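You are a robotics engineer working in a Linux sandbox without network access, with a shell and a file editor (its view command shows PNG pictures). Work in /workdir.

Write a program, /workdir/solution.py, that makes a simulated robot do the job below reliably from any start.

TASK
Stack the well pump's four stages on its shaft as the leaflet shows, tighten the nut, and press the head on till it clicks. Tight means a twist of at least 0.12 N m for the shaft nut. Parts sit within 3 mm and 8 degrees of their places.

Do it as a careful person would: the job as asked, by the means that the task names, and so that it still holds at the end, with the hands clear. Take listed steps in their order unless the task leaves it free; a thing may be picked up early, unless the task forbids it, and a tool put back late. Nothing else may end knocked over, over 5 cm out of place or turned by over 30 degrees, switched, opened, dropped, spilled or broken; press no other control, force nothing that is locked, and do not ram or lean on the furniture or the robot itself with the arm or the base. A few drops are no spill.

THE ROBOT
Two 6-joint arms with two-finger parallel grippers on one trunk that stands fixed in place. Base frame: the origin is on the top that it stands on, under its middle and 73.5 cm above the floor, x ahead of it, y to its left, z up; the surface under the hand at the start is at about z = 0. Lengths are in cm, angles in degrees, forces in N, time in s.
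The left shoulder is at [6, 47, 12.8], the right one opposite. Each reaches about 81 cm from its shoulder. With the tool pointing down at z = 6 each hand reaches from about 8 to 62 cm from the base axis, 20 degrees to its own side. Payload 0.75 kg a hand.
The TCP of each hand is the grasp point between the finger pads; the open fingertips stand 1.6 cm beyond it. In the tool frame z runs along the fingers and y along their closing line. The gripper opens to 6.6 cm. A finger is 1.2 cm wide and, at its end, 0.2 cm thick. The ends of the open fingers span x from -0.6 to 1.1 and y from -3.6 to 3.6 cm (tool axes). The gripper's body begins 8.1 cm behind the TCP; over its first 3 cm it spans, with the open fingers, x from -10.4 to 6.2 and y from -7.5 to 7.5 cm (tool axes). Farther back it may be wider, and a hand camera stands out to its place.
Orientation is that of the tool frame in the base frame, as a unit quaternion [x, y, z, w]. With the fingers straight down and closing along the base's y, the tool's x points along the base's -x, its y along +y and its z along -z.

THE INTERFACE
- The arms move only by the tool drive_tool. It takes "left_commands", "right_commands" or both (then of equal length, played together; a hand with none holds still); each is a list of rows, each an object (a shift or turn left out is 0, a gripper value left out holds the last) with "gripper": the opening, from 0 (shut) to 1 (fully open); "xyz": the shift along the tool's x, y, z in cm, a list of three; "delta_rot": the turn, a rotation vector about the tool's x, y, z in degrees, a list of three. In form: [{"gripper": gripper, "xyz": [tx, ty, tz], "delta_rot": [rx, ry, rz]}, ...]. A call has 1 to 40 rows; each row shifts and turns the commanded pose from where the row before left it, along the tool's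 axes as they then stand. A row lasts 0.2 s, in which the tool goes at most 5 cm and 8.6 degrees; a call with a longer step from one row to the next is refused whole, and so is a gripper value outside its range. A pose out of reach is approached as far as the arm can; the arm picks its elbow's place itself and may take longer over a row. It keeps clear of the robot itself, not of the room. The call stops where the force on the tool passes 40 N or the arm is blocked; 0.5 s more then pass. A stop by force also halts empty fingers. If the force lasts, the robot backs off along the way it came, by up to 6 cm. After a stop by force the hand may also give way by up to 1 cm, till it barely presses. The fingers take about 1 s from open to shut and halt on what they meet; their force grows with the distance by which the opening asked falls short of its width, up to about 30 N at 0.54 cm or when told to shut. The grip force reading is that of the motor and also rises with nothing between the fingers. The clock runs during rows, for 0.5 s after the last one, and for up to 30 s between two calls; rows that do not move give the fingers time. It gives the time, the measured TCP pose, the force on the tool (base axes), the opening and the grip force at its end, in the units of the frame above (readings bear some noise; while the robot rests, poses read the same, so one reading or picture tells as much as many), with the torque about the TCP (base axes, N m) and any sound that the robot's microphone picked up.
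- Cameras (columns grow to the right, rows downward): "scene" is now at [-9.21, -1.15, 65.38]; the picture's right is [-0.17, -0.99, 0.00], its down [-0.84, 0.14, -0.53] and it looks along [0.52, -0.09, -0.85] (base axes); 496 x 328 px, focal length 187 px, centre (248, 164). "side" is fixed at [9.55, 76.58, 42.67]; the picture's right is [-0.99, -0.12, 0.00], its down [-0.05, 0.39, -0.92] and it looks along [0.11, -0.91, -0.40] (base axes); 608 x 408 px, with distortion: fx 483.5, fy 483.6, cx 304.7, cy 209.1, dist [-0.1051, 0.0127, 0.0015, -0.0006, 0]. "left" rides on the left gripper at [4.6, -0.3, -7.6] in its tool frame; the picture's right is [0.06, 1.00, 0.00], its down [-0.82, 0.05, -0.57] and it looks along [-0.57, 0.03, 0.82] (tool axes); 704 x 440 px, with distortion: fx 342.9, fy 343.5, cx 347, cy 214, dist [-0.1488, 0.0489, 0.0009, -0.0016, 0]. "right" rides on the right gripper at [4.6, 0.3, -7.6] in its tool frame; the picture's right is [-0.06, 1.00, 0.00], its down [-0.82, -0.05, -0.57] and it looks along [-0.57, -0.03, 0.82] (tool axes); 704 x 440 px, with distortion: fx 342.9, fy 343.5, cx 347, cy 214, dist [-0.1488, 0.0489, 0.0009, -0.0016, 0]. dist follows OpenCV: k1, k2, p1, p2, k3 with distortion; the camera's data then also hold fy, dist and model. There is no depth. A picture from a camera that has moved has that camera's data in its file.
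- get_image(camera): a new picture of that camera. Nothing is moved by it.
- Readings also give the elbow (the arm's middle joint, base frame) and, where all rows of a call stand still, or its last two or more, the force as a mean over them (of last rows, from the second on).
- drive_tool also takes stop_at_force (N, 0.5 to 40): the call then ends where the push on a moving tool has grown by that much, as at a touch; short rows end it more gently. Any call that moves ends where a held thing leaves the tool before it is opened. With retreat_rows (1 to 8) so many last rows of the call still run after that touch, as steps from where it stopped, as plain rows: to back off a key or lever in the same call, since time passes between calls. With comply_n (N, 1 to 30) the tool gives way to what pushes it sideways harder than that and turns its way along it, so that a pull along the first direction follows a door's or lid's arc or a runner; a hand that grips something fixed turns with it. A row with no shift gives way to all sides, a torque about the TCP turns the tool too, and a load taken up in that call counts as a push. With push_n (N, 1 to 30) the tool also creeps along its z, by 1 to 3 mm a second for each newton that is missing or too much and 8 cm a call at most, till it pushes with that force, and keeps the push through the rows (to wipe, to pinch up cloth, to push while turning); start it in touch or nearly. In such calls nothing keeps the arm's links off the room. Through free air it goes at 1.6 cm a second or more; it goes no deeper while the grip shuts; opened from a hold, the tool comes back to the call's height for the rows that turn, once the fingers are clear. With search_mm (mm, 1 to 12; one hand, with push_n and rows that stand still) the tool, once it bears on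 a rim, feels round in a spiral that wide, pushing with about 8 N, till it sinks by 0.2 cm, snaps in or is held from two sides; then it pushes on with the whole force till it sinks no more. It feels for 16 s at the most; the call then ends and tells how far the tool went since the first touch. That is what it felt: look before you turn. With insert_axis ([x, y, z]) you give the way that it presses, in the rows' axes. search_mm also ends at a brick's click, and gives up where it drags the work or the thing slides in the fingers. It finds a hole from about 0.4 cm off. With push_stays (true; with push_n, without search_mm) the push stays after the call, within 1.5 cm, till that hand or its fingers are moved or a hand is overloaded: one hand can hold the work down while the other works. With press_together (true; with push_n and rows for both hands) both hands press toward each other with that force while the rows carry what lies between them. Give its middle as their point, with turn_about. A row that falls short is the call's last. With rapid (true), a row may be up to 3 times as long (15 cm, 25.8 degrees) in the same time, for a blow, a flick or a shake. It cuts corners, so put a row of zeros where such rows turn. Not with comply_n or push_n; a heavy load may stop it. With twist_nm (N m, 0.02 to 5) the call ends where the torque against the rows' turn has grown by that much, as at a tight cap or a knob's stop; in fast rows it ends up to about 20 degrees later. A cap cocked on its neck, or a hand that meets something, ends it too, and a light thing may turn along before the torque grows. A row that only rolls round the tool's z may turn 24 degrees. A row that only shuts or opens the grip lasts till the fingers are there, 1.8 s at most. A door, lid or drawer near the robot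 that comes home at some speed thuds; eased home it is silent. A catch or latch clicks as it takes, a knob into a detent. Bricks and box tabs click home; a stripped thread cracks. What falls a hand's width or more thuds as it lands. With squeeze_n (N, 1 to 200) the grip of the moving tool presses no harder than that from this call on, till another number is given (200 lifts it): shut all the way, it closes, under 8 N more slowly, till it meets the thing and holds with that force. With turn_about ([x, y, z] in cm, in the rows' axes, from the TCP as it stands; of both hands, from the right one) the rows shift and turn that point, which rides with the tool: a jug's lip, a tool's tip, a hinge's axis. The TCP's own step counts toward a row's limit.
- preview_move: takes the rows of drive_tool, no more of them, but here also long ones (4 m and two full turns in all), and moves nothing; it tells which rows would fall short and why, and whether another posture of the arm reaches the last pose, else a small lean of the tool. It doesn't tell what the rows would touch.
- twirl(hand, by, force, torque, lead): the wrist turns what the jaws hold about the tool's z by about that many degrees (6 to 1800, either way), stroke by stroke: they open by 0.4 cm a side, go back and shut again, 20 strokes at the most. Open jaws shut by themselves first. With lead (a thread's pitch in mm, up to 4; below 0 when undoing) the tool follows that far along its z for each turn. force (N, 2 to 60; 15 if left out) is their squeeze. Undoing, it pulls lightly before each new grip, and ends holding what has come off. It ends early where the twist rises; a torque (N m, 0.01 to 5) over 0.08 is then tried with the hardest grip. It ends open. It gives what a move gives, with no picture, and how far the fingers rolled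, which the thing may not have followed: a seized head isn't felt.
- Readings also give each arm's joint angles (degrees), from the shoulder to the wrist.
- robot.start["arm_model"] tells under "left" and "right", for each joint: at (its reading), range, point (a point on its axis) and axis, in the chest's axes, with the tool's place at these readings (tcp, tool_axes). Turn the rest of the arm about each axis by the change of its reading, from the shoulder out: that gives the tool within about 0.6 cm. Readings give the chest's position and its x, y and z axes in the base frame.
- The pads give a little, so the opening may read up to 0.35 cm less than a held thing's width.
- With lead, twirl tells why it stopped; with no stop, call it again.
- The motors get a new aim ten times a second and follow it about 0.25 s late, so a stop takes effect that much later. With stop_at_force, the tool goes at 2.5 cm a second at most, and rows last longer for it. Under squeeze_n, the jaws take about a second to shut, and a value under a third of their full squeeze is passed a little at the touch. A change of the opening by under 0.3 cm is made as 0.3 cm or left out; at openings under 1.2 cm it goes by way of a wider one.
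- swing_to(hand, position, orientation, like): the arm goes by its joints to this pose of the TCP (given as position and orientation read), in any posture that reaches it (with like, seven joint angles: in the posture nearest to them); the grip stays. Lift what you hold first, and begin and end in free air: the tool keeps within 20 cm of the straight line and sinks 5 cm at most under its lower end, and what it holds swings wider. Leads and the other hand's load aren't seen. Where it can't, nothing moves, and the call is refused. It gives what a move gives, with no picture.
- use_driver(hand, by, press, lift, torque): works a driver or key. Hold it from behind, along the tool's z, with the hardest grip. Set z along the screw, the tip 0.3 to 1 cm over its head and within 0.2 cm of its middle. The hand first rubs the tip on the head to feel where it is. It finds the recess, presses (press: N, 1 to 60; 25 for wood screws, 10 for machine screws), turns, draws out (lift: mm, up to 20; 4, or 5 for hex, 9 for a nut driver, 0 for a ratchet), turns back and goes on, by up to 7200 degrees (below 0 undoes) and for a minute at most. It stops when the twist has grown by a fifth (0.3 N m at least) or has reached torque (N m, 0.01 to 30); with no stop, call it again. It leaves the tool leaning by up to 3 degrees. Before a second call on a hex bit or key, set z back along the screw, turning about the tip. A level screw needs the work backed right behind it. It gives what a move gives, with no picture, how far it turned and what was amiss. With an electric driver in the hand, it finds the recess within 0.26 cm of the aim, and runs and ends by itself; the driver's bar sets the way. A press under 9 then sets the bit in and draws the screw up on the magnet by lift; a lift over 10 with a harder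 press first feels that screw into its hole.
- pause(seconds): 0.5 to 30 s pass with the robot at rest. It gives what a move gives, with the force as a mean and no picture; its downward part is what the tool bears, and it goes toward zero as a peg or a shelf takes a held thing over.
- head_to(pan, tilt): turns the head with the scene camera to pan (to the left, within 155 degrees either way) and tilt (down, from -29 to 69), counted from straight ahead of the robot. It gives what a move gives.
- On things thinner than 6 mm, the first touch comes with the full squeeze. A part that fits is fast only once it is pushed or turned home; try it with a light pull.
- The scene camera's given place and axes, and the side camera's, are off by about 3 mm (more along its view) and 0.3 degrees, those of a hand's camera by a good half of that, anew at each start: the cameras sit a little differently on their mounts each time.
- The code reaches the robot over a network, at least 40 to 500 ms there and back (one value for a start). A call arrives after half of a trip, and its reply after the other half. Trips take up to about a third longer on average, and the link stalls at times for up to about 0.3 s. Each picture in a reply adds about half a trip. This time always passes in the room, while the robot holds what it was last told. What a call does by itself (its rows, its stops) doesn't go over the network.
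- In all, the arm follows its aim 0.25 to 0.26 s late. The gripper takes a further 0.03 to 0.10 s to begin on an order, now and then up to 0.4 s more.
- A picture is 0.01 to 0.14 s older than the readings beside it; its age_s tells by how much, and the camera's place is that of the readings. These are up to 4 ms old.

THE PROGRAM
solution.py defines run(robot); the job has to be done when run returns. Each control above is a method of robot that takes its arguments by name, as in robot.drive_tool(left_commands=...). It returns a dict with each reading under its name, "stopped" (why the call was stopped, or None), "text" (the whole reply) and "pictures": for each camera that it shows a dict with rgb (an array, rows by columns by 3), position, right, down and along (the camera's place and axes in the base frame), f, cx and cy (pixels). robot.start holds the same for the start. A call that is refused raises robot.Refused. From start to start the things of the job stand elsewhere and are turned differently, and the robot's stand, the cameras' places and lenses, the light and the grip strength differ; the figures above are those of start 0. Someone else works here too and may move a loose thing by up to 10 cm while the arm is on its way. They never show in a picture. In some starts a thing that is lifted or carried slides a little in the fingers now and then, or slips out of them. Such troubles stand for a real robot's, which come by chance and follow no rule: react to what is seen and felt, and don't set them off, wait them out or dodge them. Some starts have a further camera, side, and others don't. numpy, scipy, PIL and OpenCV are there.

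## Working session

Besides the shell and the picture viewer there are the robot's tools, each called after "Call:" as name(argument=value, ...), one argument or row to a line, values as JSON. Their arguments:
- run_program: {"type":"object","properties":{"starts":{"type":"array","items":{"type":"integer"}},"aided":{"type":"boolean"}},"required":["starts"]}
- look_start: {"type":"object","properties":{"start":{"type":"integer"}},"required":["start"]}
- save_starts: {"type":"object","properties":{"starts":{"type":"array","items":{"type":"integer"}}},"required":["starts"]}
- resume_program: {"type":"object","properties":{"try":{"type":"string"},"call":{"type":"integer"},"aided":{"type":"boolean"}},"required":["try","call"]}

Start 0 reads:
t: 0.0
left_position: [30.68, 17.38, 23.38]
left_orientation: [0.002, 1.0, 0.005, -0.004]
left_ft_force: [0.4, 0.4, 0.2]
left_moment: [0.04, 0.03, 0.01]
left_gripper_width: 6.59
left_finger_force: 0.0
left_joint angles: [50.2, 5.6, 0.0, 81.9, 0.1, 93.2, 49.9]
left_elbow: [11.68, 40.19, 42.08]
right_position: [34.06, -9.18, 23.21]
right_orientation: [-0.003, 1.0, -0.007, -0.005]
right_ft_force: [-0.3, 0.3, -0.5]
right_moment: [0.03, 0.02, -0.03]
right_gripper_width: 6.59
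right_finger_force: 0.0
right_joint angles: [53.4, 24.7, 0.0, 54.6, 0.1, 101.8, 53.1]
right_elbow: [16.71, -32.61, 37.59]
chest position: [-0.0, -0.0, 12.8]
chest axes: [[1.0, 0.0004, 0.0], [-0.0004, 1.0, 0.0], [0.0, 0.0, 1.0]]
head pan, tilt: [-9.6, 58.1]
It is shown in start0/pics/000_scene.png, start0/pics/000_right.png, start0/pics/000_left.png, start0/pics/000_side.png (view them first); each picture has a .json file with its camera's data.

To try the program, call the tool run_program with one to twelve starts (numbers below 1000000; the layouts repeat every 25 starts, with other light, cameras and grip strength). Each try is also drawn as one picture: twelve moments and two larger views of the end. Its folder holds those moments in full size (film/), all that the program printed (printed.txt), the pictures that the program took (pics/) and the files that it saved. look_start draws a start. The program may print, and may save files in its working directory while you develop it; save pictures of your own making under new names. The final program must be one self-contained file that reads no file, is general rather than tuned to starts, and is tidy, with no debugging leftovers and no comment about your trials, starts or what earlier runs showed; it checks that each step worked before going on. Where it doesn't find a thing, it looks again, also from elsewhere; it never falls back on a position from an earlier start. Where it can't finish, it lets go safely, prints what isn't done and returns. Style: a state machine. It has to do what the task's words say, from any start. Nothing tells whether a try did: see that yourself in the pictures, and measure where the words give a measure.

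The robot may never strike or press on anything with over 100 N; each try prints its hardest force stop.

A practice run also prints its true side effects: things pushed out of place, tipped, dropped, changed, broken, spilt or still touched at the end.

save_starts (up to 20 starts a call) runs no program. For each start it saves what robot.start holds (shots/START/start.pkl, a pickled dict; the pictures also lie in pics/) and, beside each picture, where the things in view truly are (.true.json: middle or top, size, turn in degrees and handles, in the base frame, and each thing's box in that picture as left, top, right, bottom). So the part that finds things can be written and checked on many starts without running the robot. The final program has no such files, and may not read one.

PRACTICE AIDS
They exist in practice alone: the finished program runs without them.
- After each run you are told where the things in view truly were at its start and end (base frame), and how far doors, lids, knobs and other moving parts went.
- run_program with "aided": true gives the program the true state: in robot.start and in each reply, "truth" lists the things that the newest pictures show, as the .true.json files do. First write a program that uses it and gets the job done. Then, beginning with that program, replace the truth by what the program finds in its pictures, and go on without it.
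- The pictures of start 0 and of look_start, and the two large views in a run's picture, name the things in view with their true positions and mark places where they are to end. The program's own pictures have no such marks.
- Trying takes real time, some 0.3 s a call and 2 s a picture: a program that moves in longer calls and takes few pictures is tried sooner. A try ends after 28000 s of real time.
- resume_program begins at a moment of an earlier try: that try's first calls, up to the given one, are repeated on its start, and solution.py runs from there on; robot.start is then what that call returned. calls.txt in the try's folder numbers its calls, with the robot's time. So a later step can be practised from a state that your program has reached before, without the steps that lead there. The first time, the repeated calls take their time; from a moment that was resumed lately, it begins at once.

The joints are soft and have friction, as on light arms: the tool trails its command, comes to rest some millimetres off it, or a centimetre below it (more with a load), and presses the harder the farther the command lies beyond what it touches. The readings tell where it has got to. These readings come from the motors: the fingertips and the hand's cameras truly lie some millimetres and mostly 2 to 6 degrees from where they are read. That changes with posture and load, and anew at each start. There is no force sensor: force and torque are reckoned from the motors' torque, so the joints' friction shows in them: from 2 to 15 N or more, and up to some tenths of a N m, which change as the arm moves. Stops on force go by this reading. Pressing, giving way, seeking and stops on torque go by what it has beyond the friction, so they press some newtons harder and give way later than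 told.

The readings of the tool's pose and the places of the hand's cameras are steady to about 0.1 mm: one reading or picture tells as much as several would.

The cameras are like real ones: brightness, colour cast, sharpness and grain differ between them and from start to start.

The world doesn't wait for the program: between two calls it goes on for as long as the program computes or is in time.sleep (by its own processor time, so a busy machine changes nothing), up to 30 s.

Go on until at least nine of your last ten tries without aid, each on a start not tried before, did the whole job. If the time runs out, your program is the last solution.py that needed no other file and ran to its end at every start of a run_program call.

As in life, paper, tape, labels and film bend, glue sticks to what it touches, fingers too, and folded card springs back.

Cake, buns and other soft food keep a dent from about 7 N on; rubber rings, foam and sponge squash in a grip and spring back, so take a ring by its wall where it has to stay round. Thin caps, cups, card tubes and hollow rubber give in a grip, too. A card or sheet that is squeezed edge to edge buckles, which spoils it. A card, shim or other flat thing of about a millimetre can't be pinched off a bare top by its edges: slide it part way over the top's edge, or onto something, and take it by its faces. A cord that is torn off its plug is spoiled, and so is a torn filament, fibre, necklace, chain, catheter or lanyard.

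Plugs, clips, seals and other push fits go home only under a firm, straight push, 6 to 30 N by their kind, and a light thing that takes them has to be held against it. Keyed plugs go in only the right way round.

```bash
cd /workdir; ls -laR . | head -50; cat start0/pics/*.json; nproc; free -g; python3 --version
```

```text
.:
total 16
drwxr-xr-x  4 agent agent 4096 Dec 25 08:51 .
drwxr-xr-x 22 root  root  4096 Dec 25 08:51 ..
drwxr-xr-x  2 agent agent 4096 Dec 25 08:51 pics
drwxr-xr-x  3 agent agent 4096 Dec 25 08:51 start0

./pics:
total 8
drwxr-xr-x 2 agent agent 4096 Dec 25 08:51 .
drwxr-xr-x 4 agent agent 4096 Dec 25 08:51 ..

./start0:
total 12
drwxr-xr-x 3 agent agent 4096 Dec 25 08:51 .
drwxr-xr-x 4 agent agent 4096 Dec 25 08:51 ..
drwxr-xr-x 2 agent agent 4096 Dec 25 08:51 pics

./start0/pics:
total 1428
drwxr-xr-x 2 agent agent   4096 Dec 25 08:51 .
drwxr-xr-x 3 agent agent   4096 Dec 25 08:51 ..
-rw-r--r-- 1 agent agent    274 Jan  1  1970 000_left.json
-rw-r--r-- 1 agent agent 421486 Jan  1  1970 000_left.png
-rw-r--r-- 1 agent agent    275 Jan  1  1970 000_right.json
-rw-r--r-- 1 agent agent 422421 Jan  1  1970 000_right.png
-rw-r--r-- 1 agent agent    196 Jan  1  1970 000_scene.json
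-rw-r--r-- 1 agent agent 246063 Jan  1  1970 000_scene.png
-rw-r--r-- 1 agent agent    271 Jan  1  1970 000_side.json
-rw-r--r-- 1 agent agent 337129 Jan  1  1970 000_side.png
{"position": [26.08, 17.07, 31.02], "right": [-0.0562, 0.9983, 0.0116], "down": [0.8225, 0.0397, 0.5674], "along": [0.5659, 0.0414, -0.8234], "f": 342.9, "cx": 347.0, "cy": 214.0, "fy": 343.5, "dist": [-0.1488, 0.0489, 0.0009, -0.0016, 0], "model": "radial", "age_s": 0.032}{"position": [29.56, -8.81, 30.84], "right": [0.0549, 0.9984, -0.0129], "down": [0.8234, -0.038, 0.5662], "along": [0.5648, -0.0418, -0.8241], "f": 342.9, "cx": 347.0, "cy": 214.0, "fy": 343.5, "dist": [-0.1488, 0.0489, 0.0009, -0.0016, 0], "model": "radial", "age_s": 0.046}{"position": [-9.21, -1.15, 65.38], "right": [-0.1661, -0.9861, 0.0], "down": [-0.8369, 0.1409, -0.5289], "along": [0.5216, -0.0878, -0.8487], "f": 186.7, "cx": 248.0, "cy": 164.0, "age_s": 0.041}{"position": [9.55, 76.58, 42.67], "right": [-0.9929, -0.1186, 0.0], "down": [-0.047, 0.3938, -0.918], "along": [0.1089, -0.9115, -0.3966], "f": 483.5, "cx": 304.7, "cy": 209.1, "fy": 483.6, "dist": [-0.1051, 0.0127, 0.0015, -0.0006, 0], "model": "radial", "age_s": 0.02}2
               total        used        free      shared  buff/cache   available
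Mem:               3           0           3           0           0           3
Swap:              0           0           0
Python 3.13.15
```

View /workdir/start0/pics/000_scene.png

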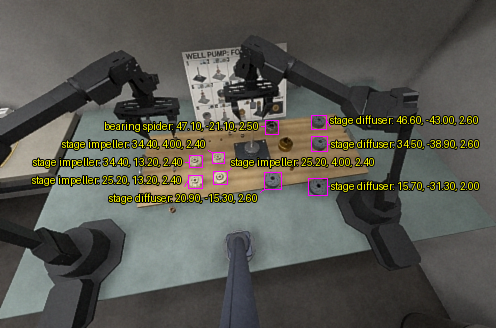

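View /workdir/start0/pics/000_right.png

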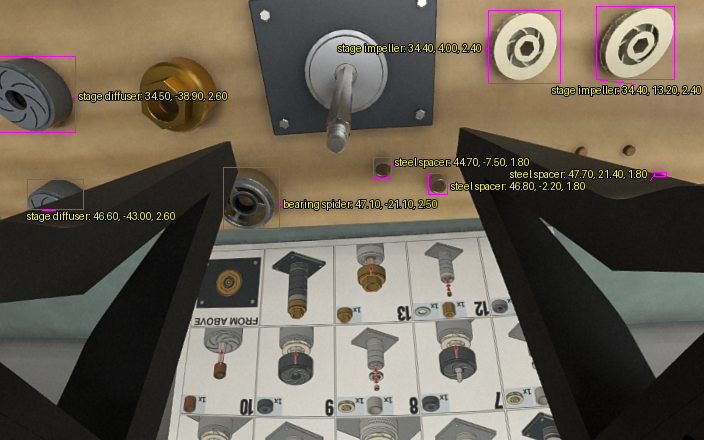

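View /workdir/start0/pics/000_left.png

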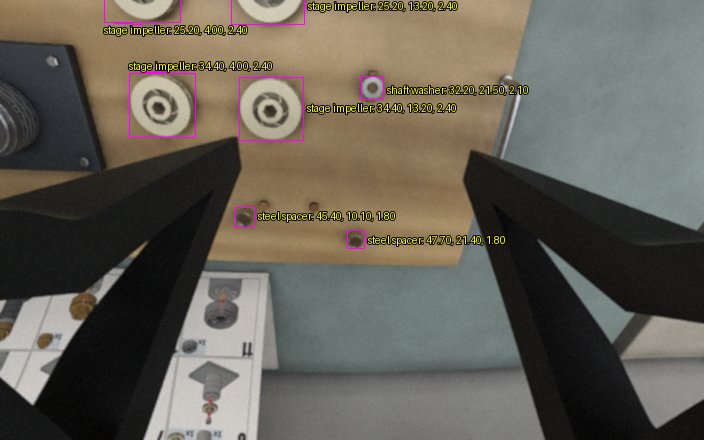

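View /workdir/start0/pics/000_side.png

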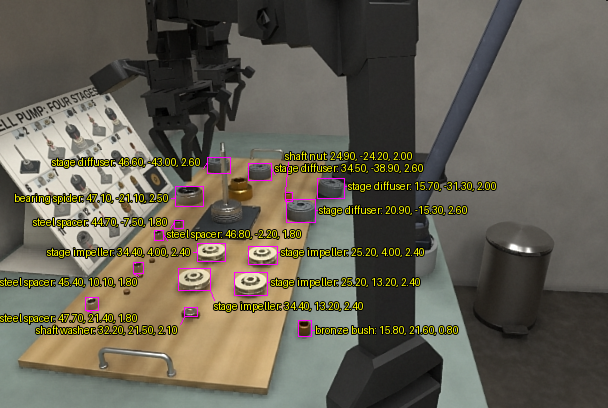

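Call:
save_starts(
  starts=[0,1,2,3,4,5,6,7,8,9,10,11,12,13,14,15,16,17,18,19],
)

```text
shots/0: start.pkl, pics/000_scene.true.json, pics/000_right.true.json, pics/000_left.true.json, pics/000_side.true.json
shots/1: start.pkl, pics/000_scene.true.json, pics/000_right.true.json, pics/000_left.true.json, pics/000_side.true.json
shots/2: start.pkl, pics/000_scene.true.json, pics/000_right.true.json, pics/000_left.true.json, pics/000_side.true.json
shots/3: start.pkl, pics/000_scene.true.json, pics/000_right.true.json, pics/000_left.true.json, pics/000_side.true.json
shots/4: start.pkl, pics/000_scene.true.json, pics/000_right.true.json, pics/000_left.true.json, pics/000_side.true.json
shots/5: start.pkl, pics/000_scene.true.json, pics/000_right.true.json, pics/000_left.true.json, pics/000_side.true.json
shots/6: start.pkl, pics/000_scene.true.json, pics/000_right.true.json, pics/000_left.true.json, pics/000_side.true.json
shots/7: start.pkl, pics/000_scene.true.json, pics/000_right.true.json, pics/000_left.true.json, pics/000_side.true.json
shots/8: start.pkl, pics/000_scene.true.json, pics/000_right.true.json, pics/000_left.true.json, pics/000_side.true.json
shots/9: start.pkl, pics/000_scene.true.json, pics/000_right.true.json, pics/000_left.true.json, pics/000_side.true.json
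shots/10: start.pkl, pics/000_scene.true.json, pics/000_right.true.json, pics/000_left.true.json, pics/000_side.true.json
shots/11: start.pkl, pics/000_scene.true.json, pics/000_right.true.json, pics/000_left.true.json, pics/000_side.true.json
shots/12: start.pkl, pics/000_scene.true.json, pics/000_right.true.json, pics/000_left.true.json, pics/000_side.true.json
shots/13: start.pkl, pics/000_scene.true.json, pics/000_right.true.json, pics/000_left.true.json, pics/000_side.true.json
shots/14: start.pkl, pics/000_scene.true.json, pics/000_right.true.json, pics/000_left.true.json, pics/000_side.true.json
shots/15: start.pkl, pics/000_scene.true.json, pics/000_right.true.json, pics/000_left.true.json, pics/000_side.true.json
shots/16: start.pkl, pics/000_scene.true.json, pics/000_right.true.json, pics/000_left.true.json, pics/000_side.true.json
shots/17: start.pkl, pics/000_scene.true.json, pics/000_right.true.json, pics/000_left.true.json, pics/000_side.true.json
shots/18: start.pkl, pics/000_scene.true.json, pics/000_right.true.json, pics/000_left.true.json, pics/000_side.true.json
shots/19: start.pkl, pics/000_scene.true.json, pics/000_right.true.json, pics/000_left.true.json, pics/000_side.true.json
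```

Call:
save_starts(
  starts=[20,21,22,23,24,25,26,27,28,29,30,31,32,33,34,35,36,37,38,39],
)

```text
shots/20: start.pkl, pics/000_scene.true.json, pics/000_right.true.json, pics/000_left.true.json, pics/000_side.true.json
shots/21: start.pkl, pics/000_scene.true.json, pics/000_right.true.json, pics/000_left.true.json, pics/000_side.true.json
shots/22: start.pkl, pics/000_scene.true.json, pics/000_right.true.json, pics/000_left.true.json, pics/000_side.true.json
shots/23: start.pkl, pics/000_scene.true.json, pics/000_right.true.json, pics/000_left.true.json, pics/000_side.true.json
shots/24: start.pkl, pics/000_scene.true.json, pics/000_right.true.json, pics/000_left.true.json, pics/000_side.true.json
shots/25: start.pkl, pics/000_scene.true.json, pics/000_right.true.json, pics/000_left.true.json, pics/000_side.true.json
shots/26: start.pkl, pics/000_scene.true.json, pics/000_right.true.json, pics/000_left.true.json, pics/000_side.true.json
shots/27: start.pkl, pics/000_scene.true.json, pics/000_right.true.json, pics/000_left.true.json, pics/000_side.true.json
shots/28: start.pkl, pics/000_scene.true.json, pics/000_right.true.json, pics/000_left.true.json, pics/000_side.true.json
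shots/29: start.pkl, pics/000_scene.true.json, pics/000_right.true.json, pics/000_left.true.json, pics/000_side.true.json
shots/30: start.pkl, pics/000_scene.true.json, pics/000_right.true.json, pics/000_left.true.json, pics/000_side.true.json
shots/31: start.pkl, pics/000_scene.true.json, pics/000_right.true.json, pics/000_left.true.json, pics/000_side.true.json
shots/32: start.pkl, pics/000_scene.true.json, pics/000_right.true.json, pics/000_left.true.json, pics/000_side.true.json
shots/33: start.pkl, pics/000_scene.true.json, pics/000_right.true.json, pics/000_left.true.json, pics/000_side.true.json
shots/34: start.pkl, pics/000_scene.true.json, pics/000_right.true.json, pics/000_left.true.json, pics/000_side.true.json
shots/35: start.pkl, pics/000_scene.true.json, pics/000_right.true.json, pics/000_left.true.json, pics/000_side.true.json
shots/36: start.pkl, pics/000_scene.true.json, pics/000_right.true.json, pics/000_left.true.json, pics/000_side.true.json
shots/37: start.pkl, pics/000_scene.true.json, pics/000_right.true.json, pics/000_left.true.json, pics/000_side.true.json
shots/38: start.pkl, pics/000_scene.true.json, pics/000_right.true.json, pics/000_left.true.json, pics/000_side.true.json
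shots/39: start.pkl, pics/000_scene.true.json, pics/000_right.true.json, pics/000_left.true.json, pics/000_side.true.json
```

```bash
cd /workdir; ls shots/0 shots/0/pics; cat shots/0/pics/000_scene.true.json; echo; python3 -c "
import pickle
d=pickle.load(open('shots/0/start.pkl','rb'))
for k,v in d.items():
    if k=='pictures':
        for c,p in v.items(): print(c,{a:(b.shape if a=='rgb' else b) for a,b in p.items()})
    else: print(k,':',v)
"; pip list 2>/dev/null; which gcc g++ cc
```

```text
shots/0:
pics
start.pkl

shots/0/pics:
000_left.json
000_left.png
000_left.true.json
000_right.json
000_right.png
000_right.true.json
000_scene.json
000_scene.png
000_scene.true.json
000_side.json
000_side.png
000_side.true.json
{"time_s": 0.0, "things": [{"name": "stage impeller", "centre": [25.2, 4.0, 2.4], "size": [5.0, 5.0, 1.2], "yaw": -90.0, "tilt": 0, "foot_top_z": [1.8, 3.0], "box": [213, 171, 227, 184]}, {"name": "steel spacer", "centre": [46.8, -2.2, 1.8], "size": [1.6, 1.6, 1.2], "yaw": -55.0, "tilt": 0, "foot_top_z": [1.2, 2.4]}, {"name": "stage diffuser", "centre": [15.7, -31.3, 2.0], "size": [6.0, 6.0, 2.8], "yaw": 87.0, "tilt": 12, "foot_top_z": [0.0, 4.0], "box": [308, 178, 327, 195]}, {"name": "stage impeller", "centre": [25.2, 13.2, 2.4], "size": [5.0, 5.0, 1.2], "yaw": -78.0, "tilt": 0, "foot_top_z": [1.8, 3.0], "box": [188, 175, 202, 188]}, {"name": "steel spacer", "centre": [45.4, 10.1, 1.8], "size": [1.6, 1.6, 1.2], "yaw": -84.0, "tilt": 0, "foot_top_z": [1.2, 2.4]}, {"name": "stage diffuser", "centre": [20.9, -15.3, 2.6], "size": [6.0, 6.0, 2.8], "yaw": -47.0, "tilt": 0, "foot_top_z": [1.2, 4.0], "box": [264, 172, 281, 189]}, {"name": "stage impeller", "centre": [34.4, 4.0, 2.4], "size": [5.0, 5.0, 1.2], "yaw": -66.0, "tilt": 0, "foot_top_z": [1.8, 3.0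], "box": [212, 152, 224, 163]}, {"name": "steel spacer", "centre": [44.7, -7.5, 1.8], "size": [1.6, 1.6, 1.2], "yaw": 57.0, "tilt": 0, "foot_top_z": [1.2, 2.4]}, {"name": "stage diffuser", "centre": [34.5, -38.9, 2.6], "size": [6.0, 6.0, 2.8], "yaw": -98.0, "tilt": 0, "foot_top_z": [1.2, 4.0], "box": [311, 136, 327, 151]}, {"name": "stage impeller", "centre": [34.4, 13.2, 2.4], "size": [5.0, 5.0, 1.2], "yaw": -54.0, "tilt": 0, "foot_top_z": [1.8, 3.0], "box": [189, 155, 202, 167]}, {"name": "steel spacer", "centre": [47.7, 21.4, 1.8], "size": [1.6, 1.6, 1.2], "yaw": 51.0, "tilt": 0, "foot_top_z": [1.2, 2.4]}, {"name": "stage diffuser", "centre": [46.6, -43.0, 2.6], "size": [6.0, 6.0, 2.8], "yaw": 53.0, "tilt": 0, "foot_top_z": [1.2, 4.0], "box": [311, 115, 326, 129]}, {"name": "bronze bush", "centre": [15.8, 21.6, 0.8], "size": [1.8, 1.8, 1.6], "yaw": -61.0, "tilt": 0, "foot_top_z": [0.0, 1.6]}, {"name": "bearing spider", "centre": [47.1, -21.1, 2.5], "size": [6.0, 6.0, 2.6], "yaw": -9.0, "tilt": 0, "foot_top_z": [1.2, 3.8], "box": [265, 120, 278, 134]}, {"name": "shaft washer", "centre": [32.2, 21.5, 2.1], "size": [1.8, 1.8, 0.2], "yaw": -90.0, "tilt": 0, "foot_top_z": [2.0, 2.2]}, {"name": "shaft nut", "centre": [24.9, -24.2, 2.0], "size": [1.5, 1.7, 1.6], "yaw": -24.0, "tilt": 0, "foot_top_z": [1.2, 2.8]}]}
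stopped : None
text : t: 0.0
left_position: [30.68, 17.38, 23.38]
left_orientation: [0.002, 1.0, 0.005, -0.004]
left_ft_force: [0.4, 0.4, 0.2]
left_moment: [0.04, 0.03, 0.01]
left_gripper_width: 6.59
left_finger_force: 0.0
left_joint angles: [50.2, 5.6, 0.0, 81.9, 0.1, 93.2, 49.9]
left_elbow: [11.68, 40.19, 42.08]
right_position: [34.06, -9.18, 23.21]
right_orientation: [-0.003, 1.0, -0.007, -0.005]
right_ft_force: [-0.3, 0.3, -0.5]
right_moment: [0.03, 0.02, -0.03]
right_gripper_width: 6.59
right_finger_force: 0.0
right_joint angles: [53.4, 24.7, 0.0, 54.6, 0.1, 101.8, 53.1]
right_elbow: [16.71, -32.61, 37.59]
chest position: [-0.0, -0.0, 12.8]
chest axes: [[1.0, 0.0004, 0.0], [-0.0004, 1.0, 0.0], [0.0, 0.0, 1.0]]
head pan, tilt: [-9.6, 58.1]
t : 0.0
left_position : [30.68, 17.38, 23.38]
left_orientation : [0.002, 1.0, 0.005, -0.004]
left_ft_force : [0.4, 0.4, 0.2]
left_moment : [0.04, 0.03, 0.01]
left_gripper_width : 6.59
left_finger_force : 0.0
left_joint angles : [50.2, 5.6, 0.0, 81.9, 0.1, 93.2, 49.9]
left_elbow : [11.68, 40.19, 42.08]
right_position : [34.06, -9.18, 23.21]
right_orientation : [-0.003, 1.0, -0.007, -0.005]
right_ft_force : [-0.3, 0.3, -0.5]
right_moment : [0.03, 0.02, -0.03]
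right_gripper_width : 6.59
right_finger_force : 0.0
right_joint angles : [53.4, 24.7, 0.0, 54.6, 0.1, 101.8, 53.1]
right_elbow : [16.71, -32.61, 37.59]
chest position : [-0.0, -0.0, 12.8]
chest axes : [[1.0, 0.0004, 0.0], [-0.0004, 1.0, 0.0], [0.0, 0.0, 1.0]]
head pan, tilt : [-9.6, 58.1]
scene {'position': array([-9.21, -1.15, 65.38]), 'right': array([-0.1661, -0.9861,  0.    ]), 'down': array([-0.8369,  0.1409, -0.5289]), 'along': array([ 0.5216, -0.0878, -0.8487]), 'f': 186.7, 'cx': 248.0, 'cy': 164.0, 'age_s': 0.041, 'rgb': (328, 496, 3)}
right {'position': array([29.56, -8.81, 30.84]), 'right': array([ 0.0549,  0.9984, -0.0129]), 'down': array([ 0.8234, -0.038 ,  0.5662]), 'along': array([ 0.5648, -0.0418, -0.8241]), 'f': 342.9, 'cx': 347.0, 'cy': 214.0, 'fy': 343.5, 'dist': array([-0.1488,  0.0489,  0.0009, -0.0016,  0.    ]), 'model': 'radial', 'age_s': 0.046, 'rgb': (440, 704, 3)}
left {'position': array([26.08, 17.07, 31.02]), 'right': array([-0.0562,  0.9983,  0.0116]), 'down': array([0.8225, 0.0397, 0.5674]), 'along': array([ 0.5659,  0.0414, -0.8234]), 'f': 342.9, 'cx': 347.0, 'cy': 214.0, 'fy': 343.5, 'dist': array([-0.1488,  0.0489,  0.0009, -0.0016,  0.    ]), 'model': 'radial', 'age_s': 0.032, 'rgb': (440, 704, 3)}
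side {'position': array([ 9.55, 76.58, 42.67]), 'right': array([-0.9929, -0.1186,  0.    ]), 'down': array([-0.047 ,  0.3938, -0.918 ]), 'along': array([ 0.1089, -0.9115, -0.3966]), 'f': 483.5, 'cx': 304.7, 'cy': 209.1, 'fy': 483.6, 'dist': array([-0.1051,  0.0127,  0.0015, -0.0006,  0.    ]), 'model': 'radial', 'age_s': 0.02, 'rgb': (408, 608, 3)}
arm_model : {'left': {'at': [50.17, 5.63, 0.0, 81.93, 0.08, 93.24, 49.93], 'range': [[-175.0, 175.0], [-104.0, 70.0], [0.0, 0.0], [2.0, 178.0], [-175.0, 175.0], [-105.0, 126.0], [-175.0, 175.0]], 'point': [[6.0, 47.0, -4.8], [6.0, 47.0, 0.0], [6.0, 47.0, 0.0], [11.68, 40.19, 29.28], [24.48, 24.84, 30.13], [30.88, 17.17, 30.55], [30.77, 17.27, 20.08]], 'axis': [[0.0, 0.0, -1.0], [0.768, 0.6405, 0.0], [0.0, 0.0, 0.0], [0.768, 0.6405, 0.0], [-0.6399, 0.7673, -0.0426], [0.768, 0.6404, -0.0014], [0.01, -0.0099, 0.9999]], 'slides': [False, False, False, False, False, False, False], 'tcp': [30.68, 17.37, 10.58], 'tool_axes': [[-1.0, 0.0035, 0.0093], [0.0036, 0.9999, 0.0099], [-0.0092, 0.0099, -0.9999]]}, 'right': {'at': [53.41, 24.68, 0.0, 54.57, 0.07, 101.76, 53.11], 'range': [[-175.0, 175.0], [-104.0, 70.0], [0.0, 0.0], [2.0, 178.0], [-175.0, 175.0], [-105.0, 126.0], [-175.0, 175.0]], 'point': [[6.0, -47.0, -4.8], [6.0, -47.0, 0.0], [6.0, -47.0, 0.0], [16.69, -32.6, 24.78], [28.41, -16.82, 28.51], [34.26, -8.93, 30.37], [34.14, -9.07, 19.9]], 'axis': [[0.0, 0.0, 1.0], [-0.8029, 0.5961, 0.0], [0.0, 0.0, 0.0], [-0.8029, 0.5961, 0.0], [0.5857, 0.7888, 0.1865], [-0.803, 0.5959, 0.0012], [-0.0114, -0.0134, -0.9998]], 'slides': [False, False, False, False, False, False, False], 'tcp': [34.04, -9.2, 10.4], 'tool_axes': [[-0.9999, -0.0046, 0.0107], [-0.0048, 0.9999, -0.0134], [-0.0106, -0.0134, -0.9999]]}}which: no gcc in (/usr/local/sbin:/usr/local/bin:/usr/sbin:/usr/bin:/sbin:/bin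)
which: no g++ in (/usr/local/sbin:/usr/local/bin:/usr/sbin:/usr/bin:/sbin:/bin)
which: no cc in (/usr/local/sbin:/usr/local/bin:/usr/sbin:/usr/bin:/sbin:/bin)
```

```bash
cd /workdir; python3 -c "
import numpy, scipy, cv2, PIL; print(numpy.__version__, scipy.__version__, cv2.__version__, PIL.__version__)
import importlib
for m in ['torch','sklearn','matplotlib','numba','mujoco','skimage']:
    try: importlib.import_module(m); print(m,'yes')
    except Exception as e: print(m,'no')
"
cat > tr.py <<'E'
import json,glob,sys
def truth(s):
    T={}
    for f in glob.glob(f'/workdir/shots/{s}/pics/*.true.json'):
        for t in json.load(open(f))['things']:
            T[(t['name'],tuple(t['centre']))]=t
    return sorted(T.values(),key=lambda t:t['name'])
if __name__=='__main__':
    for s in sys.argv[1:]:
        print(s)
        for t in truth(s): print({k:v for k,v in t.items() if k!='box'})
E
python3 tr.py 0 1 2 25
python3 - <<'E'
import cv2,numpy as np
for c in ['scene','side']:
    ims=[cv2.imread(f'shots/{s}/pics/000_{c}.png') for s in range(12)]
    ims=[cv2.resize(i,(620,410)) for i in ims]
    cv2.imwrite(f'm_{c}.png',np.vstack([np.hstack(ims[i*3:i*3+3]) for i in range(4)]))
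E
```

```text
2.3.5 1.16.1 4.12.0 12.3.0
torch no
sklearn no
matplotlib no
numba no
mujoco yes
skimage no
0
{'name': 'bearing spider', 'centre': [47.1, -21.1, 2.5], 'size': [6.0, 6.0, 2.6], 'yaw': -9.0, 'tilt': 0, 'foot_top_z': [1.2, 3.8]}
{'name': 'bronze bush', 'centre': [15.8, 21.6, 0.8], 'size': [1.8, 1.8, 1.6], 'yaw': -61.0, 'tilt': 0, 'foot_top_z': [0.0, 1.6]}
{'name': 'shaft nut', 'centre': [24.9, -24.2, 2.0], 'size': [1.5, 1.7, 1.6], 'yaw': -24.0, 'tilt': 0, 'foot_top_z': [1.2, 2.8]}
{'name': 'shaft washer', 'centre': [32.2, 21.5, 2.1], 'size': [1.8, 1.8, 0.2], 'yaw': -90.0, 'tilt': 0, 'foot_top_z': [2.0, 2.2]}
{'name': 'stage diffuser', 'centre': [15.7, -31.3, 2.0], 'size': [6.0, 6.0, 2.8], 'yaw': 87.0, 'tilt': 12, 'foot_top_z': [0.0, 4.0]}
{'name': 'stage diffuser', 'centre': [20.9, -15.3, 2.6], 'size': [6.0, 6.0, 2.8], 'yaw': -47.0, 'tilt': 0, 'foot_top_z': [1.2, 4.0]}
{'name': 'stage diffuser', 'centre': [34.5, -38.9, 2.6], 'size': [6.0, 6.0, 2.8], 'yaw': -98.0, 'tilt': 0, 'foot_top_z': [1.2, 4.0]}
{'name': 'stage diffuser', 'centre': [46.6, -43.0, 2.6], 'size': [6.0, 6.0, 2.8], 'yaw': 53.0, 'tilt': 0, 'foot_top_z': [1.2, 4.0]}
{'name': 'stage impeller', 'centre': [25.2, 4.0, 2.4], 'size': [5.0, 5.0, 1.2], 'yaw': -90.0, 'tilt': 0, 'foot_top_z': [1.8, 3.0]}
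{'name': 'stage impeller', 'centre': [25.2, 13.2, 2.4], 'size': [5.0, 5.0, 1.2], 'yaw': -78.0, 'tilt': 0, 'foot_top_z': [1.8, 3.0]}
{'name': 'stage impeller', 'centre': [34.4, 4.0, 2.4], 'size': [5.0, 5.0, 1.2], 'yaw': -66.0, 'tilt': 0, 'foot_top_z': [1.8, 3.0]}
{'name': 'stage impeller', 'centre': [34.4, 13.2, 2.4], 'size': [5.0, 5.0, 1.2], 'yaw': -54.0, 'tilt': 0, 'foot_top_z': [1.8, 3.0]}
{'name': 'steel spacer', 'centre': [46.8, -2.2, 1.8], 'size': [1.6, 1.6, 1.2], 'yaw': -55.0, 'tilt': 0, 'foot_top_z': [1.2, 2.4]}
{'name': 'steel spacer', 'centre': [45.4, 10.1, 1.8], 'size': [1.6, 1.6, 1.2], 'yaw': -84.0, 'tilt': 0, 'foot_top_z': [1.2, 2.4]}
{'name': 'steel spacer', 'centre': [44.7, -7.5, 1.8], 'size': [1.6, 1.6, 1.2], 'yaw': 57.0, 'tilt': 0, 'foot_top_z': [1.2, 2.4]}
{'name': 'steel spacer', 'centre': [47.7, 21.4, 1.8], 'size': [1.6, 1.6, 1.2], 'yaw': 51.0, 'tilt': 0, 'foot_top_z': [1.2, 2.4]}
1
{'name': 'bearing spider', 'centre': [46.1, -11.8, 2.5], 'size': [6.0, 6.0, 2.6], 'yaw': -120.0, 'tilt': 0, 'foot_top_z': [1.2, 3.8]}
{'name': 'bronze bush', 'centre': [15.0, 25.1, 0.8], 'size': [1.8, 1.8, 1.6], 'yaw': 120.0, 'tilt': 180, 'foot_top_z': [0.0, 1.6]}
{'name': 'shaft nut', 'centre': [29.0, -20.9, 2.0], 'size': [1.5, 1.7, 1.6], 'yaw': -43.0, 'tilt': 0, 'foot_top_z': [1.2, 2.8]}
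{'name': 'shaft washer', 'centre': [32.2, 21.5, 2.1], 'size': [1.8, 1.8, 0.2], 'yaw': -90.0, 'tilt': 0, 'foot_top_z': [2.0, 2.2]}
{'name': 'stage diffuser', 'centre': [19.8, -6.2, 2.6], 'size': [6.0, 6.0, 2.8], 'yaw': -144.0, 'tilt': 0, 'foot_top_z': [1.2, 4.0]}
{'name': 'stage diffuser', 'centre': [21.2, -18.0, 2.6], 'size': [6.0, 6.0, 2.8], 'yaw': -123.0, 'tilt': 0, 'foot_top_z': [1.2, 4.0]}
{'name': 'stage diffuser', 'centre': [40.9, -43.2, 2.6], 'size': [6.0, 6.0, 2.8], 'yaw': -86.0, 'tilt': 0, 'foot_top_z': [1.2, 4.0]}
{'name': 'stage diffuser', 'centre': [31.2, -48.1, 2.6], 'size': [6.0, 6.0, 2.8], 'yaw': -94.0, 'tilt': 0, 'foot_top_z': [1.2, 4.0]}
{'name': 'stage impeller', 'centre': [25.2, 4.0, 2.4], 'size': [5.0, 5.0, 1.2], 'yaw': -90.0, 'tilt': 0, 'foot_top_z': [1.8, 3.0]}
{'name': 'stage impeller', 'centre': [25.2, 13.2, 2.4], 'size': [5.0, 5.0, 1.2], 'yaw': -78.0, 'tilt': 0, 'foot_top_z': [1.8, 3.0]}
{'name': 'stage impeller', 'centre': [34.4, 4.0, 2.4], 'size': [5.0, 5.0, 1.2], 'yaw': -66.0, 'tilt': 0, 'foot_top_z': [1.8, 3.0]}
{'name': 'stage impeller', 'centre': [34.4, 13.2, 2.4], 'size': [5.0, 5.0, 1.2], 'yaw': -54.0, 'tilt': 0, 'foot_top_z': [1.8, 3.0]}
{'name': 'steel spacer', 'centre': [47.9, 8.3, 1.8], 'size': [1.6, 1.6, 1.2], 'yaw': 34.0, 'tilt': 0, 'foot_top_z': [1.2, 2.4]}
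{'name': 'steel spacer', 'centre': [47.0, -4.8, 1.8], 'size': [1.6, 1.6, 1.2], 'yaw': -32.0, 'tilt': 0, 'foot_top_z': [1.2, 2.4]}
{'name': 'steel spacer', 'centre': [52.6, -1.3, 0.6], 'size': [1.6, 1.6, 1.2], 'yaw': 108.0, 'tilt': 0, 'foot_top_z': [0.0, 1.2]}
{'name': 'steel spacer', 'centre': [52.8, 17.1, 0.6], 'size': [1.6, 1.6, 1.2], 'yaw': 108.0, 'tilt': 0, 'foot_top_z': [0.0, 1.2]}
2
{'name': 'bearing spider', 'centre': [48.6, -17.4, 2.5], 'size': [6.0, 6.0, 2.6], 'yaw': 49.0, 'tilt': 0, 'foot_top_z': [1.2, 3.8]}
{'name': 'bronze bush', 'centre': [20.3, 26.4, 2.0], 'size': [1.8, 1.8, 1.6], 'yaw': 48.0, 'tilt': 0, 'foot_top_z': [1.2, 2.8]}
{'name': 'shaft nut', 'centre': [25.3, -27.2, 2.0], 'size': [1.5, 1.7, 1.6], 'yaw': -115.0, 'tilt': 0, 'foot_top_z': [1.2, 2.8]}
{'name': 'shaft washer', 'centre': [32.2, 21.5, 2.1], 'size': [1.8, 1.8, 0.2], 'yaw': -90.0, 'tilt': 0, 'foot_top_z': [2.0, 2.2]}
{'name': 'stage diffuser', 'centre': [15.6, -30.4, 1.4], 'size': [6.0, 6.0, 2.8], 'yaw': -164.0, 'tilt': 0, 'foot_top_z': [0.0, 2.8]}
{'name': 'stage diffuser', 'centre': [24.0, -14.8, 2.6], 'size': [6.0, 6.0, 2.8], 'yaw': 126.0, 'tilt': 0, 'foot_top_z': [1.2, 4.0]}
{'name': 'stage diffuser', 'centre': [34.1, -29.0, 2.6], 'size': [6.0, 6.0, 2.8], 'yaw': -127.0, 'tilt': 0, 'foot_top_z': [1.2, 4.0]}
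{'name': 'stage diffuser', 'centre': [37.9, -43.1, 2.6], 'size': [6.0, 6.0, 2.8], 'yaw': -57.0, 'tilt': 0, 'foot_top_z': [1.2, 4.0]}
{'name': 'stage impeller', 'centre': [25.2, 4.0, 2.4], 'size': [5.0, 5.0, 1.2], 'yaw': -90.0, 'tilt': 0, 'foot_top_z': [1.8, 3.0]}
{'name': 'stage impeller', 'centre': [25.2, 13.2, 2.4], 'size': [5.0, 5.0, 1.2], 'yaw': -78.0, 'tilt': 0, 'foot_top_z': [1.8, 3.0]}
{'name': 'stage impeller', 'centre': [34.4, 4.0, 2.4], 'size': [5.0, 5.0, 1.2], 'yaw': -66.0, 'tilt': 0, 'foot_top_z': [1.8, 3.0]}
{'name': 'stage impeller', 'centre': [34.4, 13.2, 2.4], 'size': [5.0, 5.0, 1.2], 'yaw': -54.0, 'tilt': 0, 'foot_top_z': [1.8, 3.0]}
{'name': 'steel spacer', 'centre': [44.1, -7.8, 1.8], 'size': [1.6, 1.6, 1.2], 'yaw': -15.0, 'tilt': 0, 'foot_top_z': [1.2, 2.4]}
{'name': 'steel spacer', 'centre': [49.5, -6.5, 1.8], 'size': [1.6, 1.6, 1.2], 'yaw': 88.0, 'tilt': 0, 'foot_top_z': [1.2, 2.4]}
{'name': 'steel spacer', 'centre': [53.5, -3.3, 0.8], 'size': [1.6, 1.6, 1.2], 'yaw': -93.0, 'tilt': 90, 'foot_top_z': [-0.2, 1.8]}
{'name': 'steel spacer', 'centre': [41.4, 18.9, 1.8], 'size': [1.6, 1.6, 1.2], 'yaw': -109.0, 'tilt': 0, 'foot_top_z': [1.2, 2.4]}
25
{'name': 'bearing spider', 'centre': [47.1, -21.1, 2.5], 'size': [6.0, 6.0, 2.6], 'yaw': -9.0, 'tilt': 0, 'foot_top_z': [1.2, 3.8]}
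{'name': 'bronze bush', 'centre': [15.8, 21.6, 0.8], 'size': [1.8, 1.8, 1.6], 'yaw': -61.0, 'tilt': 0, 'foot_top_z': [0.0, 1.6]}
{'name': 'shaft nut', 'centre': [24.9, -24.2, 2.0], 'size': [1.5, 1.7, 1.6], 'yaw': -24.0, 'tilt': 0, 'foot_top_z': [1.2, 2.8]}
{'name': 'shaft washer', 'centre': [32.2, 21.5, 2.1], 'size': [1.8, 1.8, 0.2], 'yaw': -90.0, 'tilt': 0, 'foot_top_z': [2.0, 2.2]}
{'name': 'stage diffuser', 'centre': [15.7, -31.3, 2.0], 'size': [6.0, 6.0, 2.8], 'yaw': 87.0, 'tilt': 12, 'foot_top_z': [0.0, 4.0]}
{'name': 'stage diffuser', 'centre': [20.9, -15.3, 2.6], 'size': [6.0, 6.0, 2.8], 'yaw': -47.0, 'tilt': 0, 'foot_top_z': [1.2, 4.0]}
{'name': 'stage diffuser', 'centre': [34.5, -38.9, 2.6], 'size': [6.0, 6.0, 2.8], 'yaw': -98.0, 'tilt': 0, 'foot_top_z': [1.2, 4.0]}
{'name': 'stage diffuser', 'centre': [46.6, -43.0, 2.6], 'size': [6.0, 6.0, 2.8], 'yaw': 53.0, 'tilt': 0, 'foot_top_z': [1.2, 4.0]}
{'name': 'stage impeller', 'centre': [25.2, 4.0, 2.4], 'size': [5.0, 5.0, 1.2], 'yaw': -90.0, 'tilt': 0, 'foot_top_z': [1.8, 3.0]}
{'name': 'stage impeller', 'centre': [25.2, 13.2, 2.4], 'size': [5.0, 5.0, 1.2], 'yaw': -78.0, 'tilt': 0, 'foot_top_z': [1.8, 3.0]}
{'name': 'stage impeller', 'centre': [34.4, 4.0, 2.4], 'size': [5.0, 5.0, 1.2], 'yaw': -66.0, 'tilt': 0, 'foot_top_z': [1.8, 3.0]}
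{'name': 'stage impeller', 'centre': [34.4, 13.2, 2.4], 'size': [5.0, 5.0, 1.2], 'yaw': -54.0, 'tilt': 0, 'foot_top_z': [1.8, 3.0]}
{'name': 'steel spacer', 'centre': [46.8, -2.2, 1.8], 'size': [1.6, 1.6, 1.2], 'yaw': -55.0, 'tilt': 0, 'foot_top_z': [1.2, 2.4]}
{'name': 'steel spacer', 'centre': [45.4, 10.1, 1.8], 'size': [1.6, 1.6, 1.2], 'yaw': -84.0, 'tilt': 0, 'foot_top_z': [1.2, 2.4]}
{'name': 'steel spacer', 'centre': [44.7, -7.5, 1.8], 'size': [1.6, 1.6, 1.2], 'yaw': 57.0, 'tilt': 0, 'foot_top_z': [1.2, 2.4]}
{'name': 'steel spacer', 'centre': [47.7, 21.4, 1.8], 'size': [1.6, 1.6, 1.2], 'yaw': 51.0, 'tilt': 0, 'foot_top_z': [1.2, 2.4]}
```

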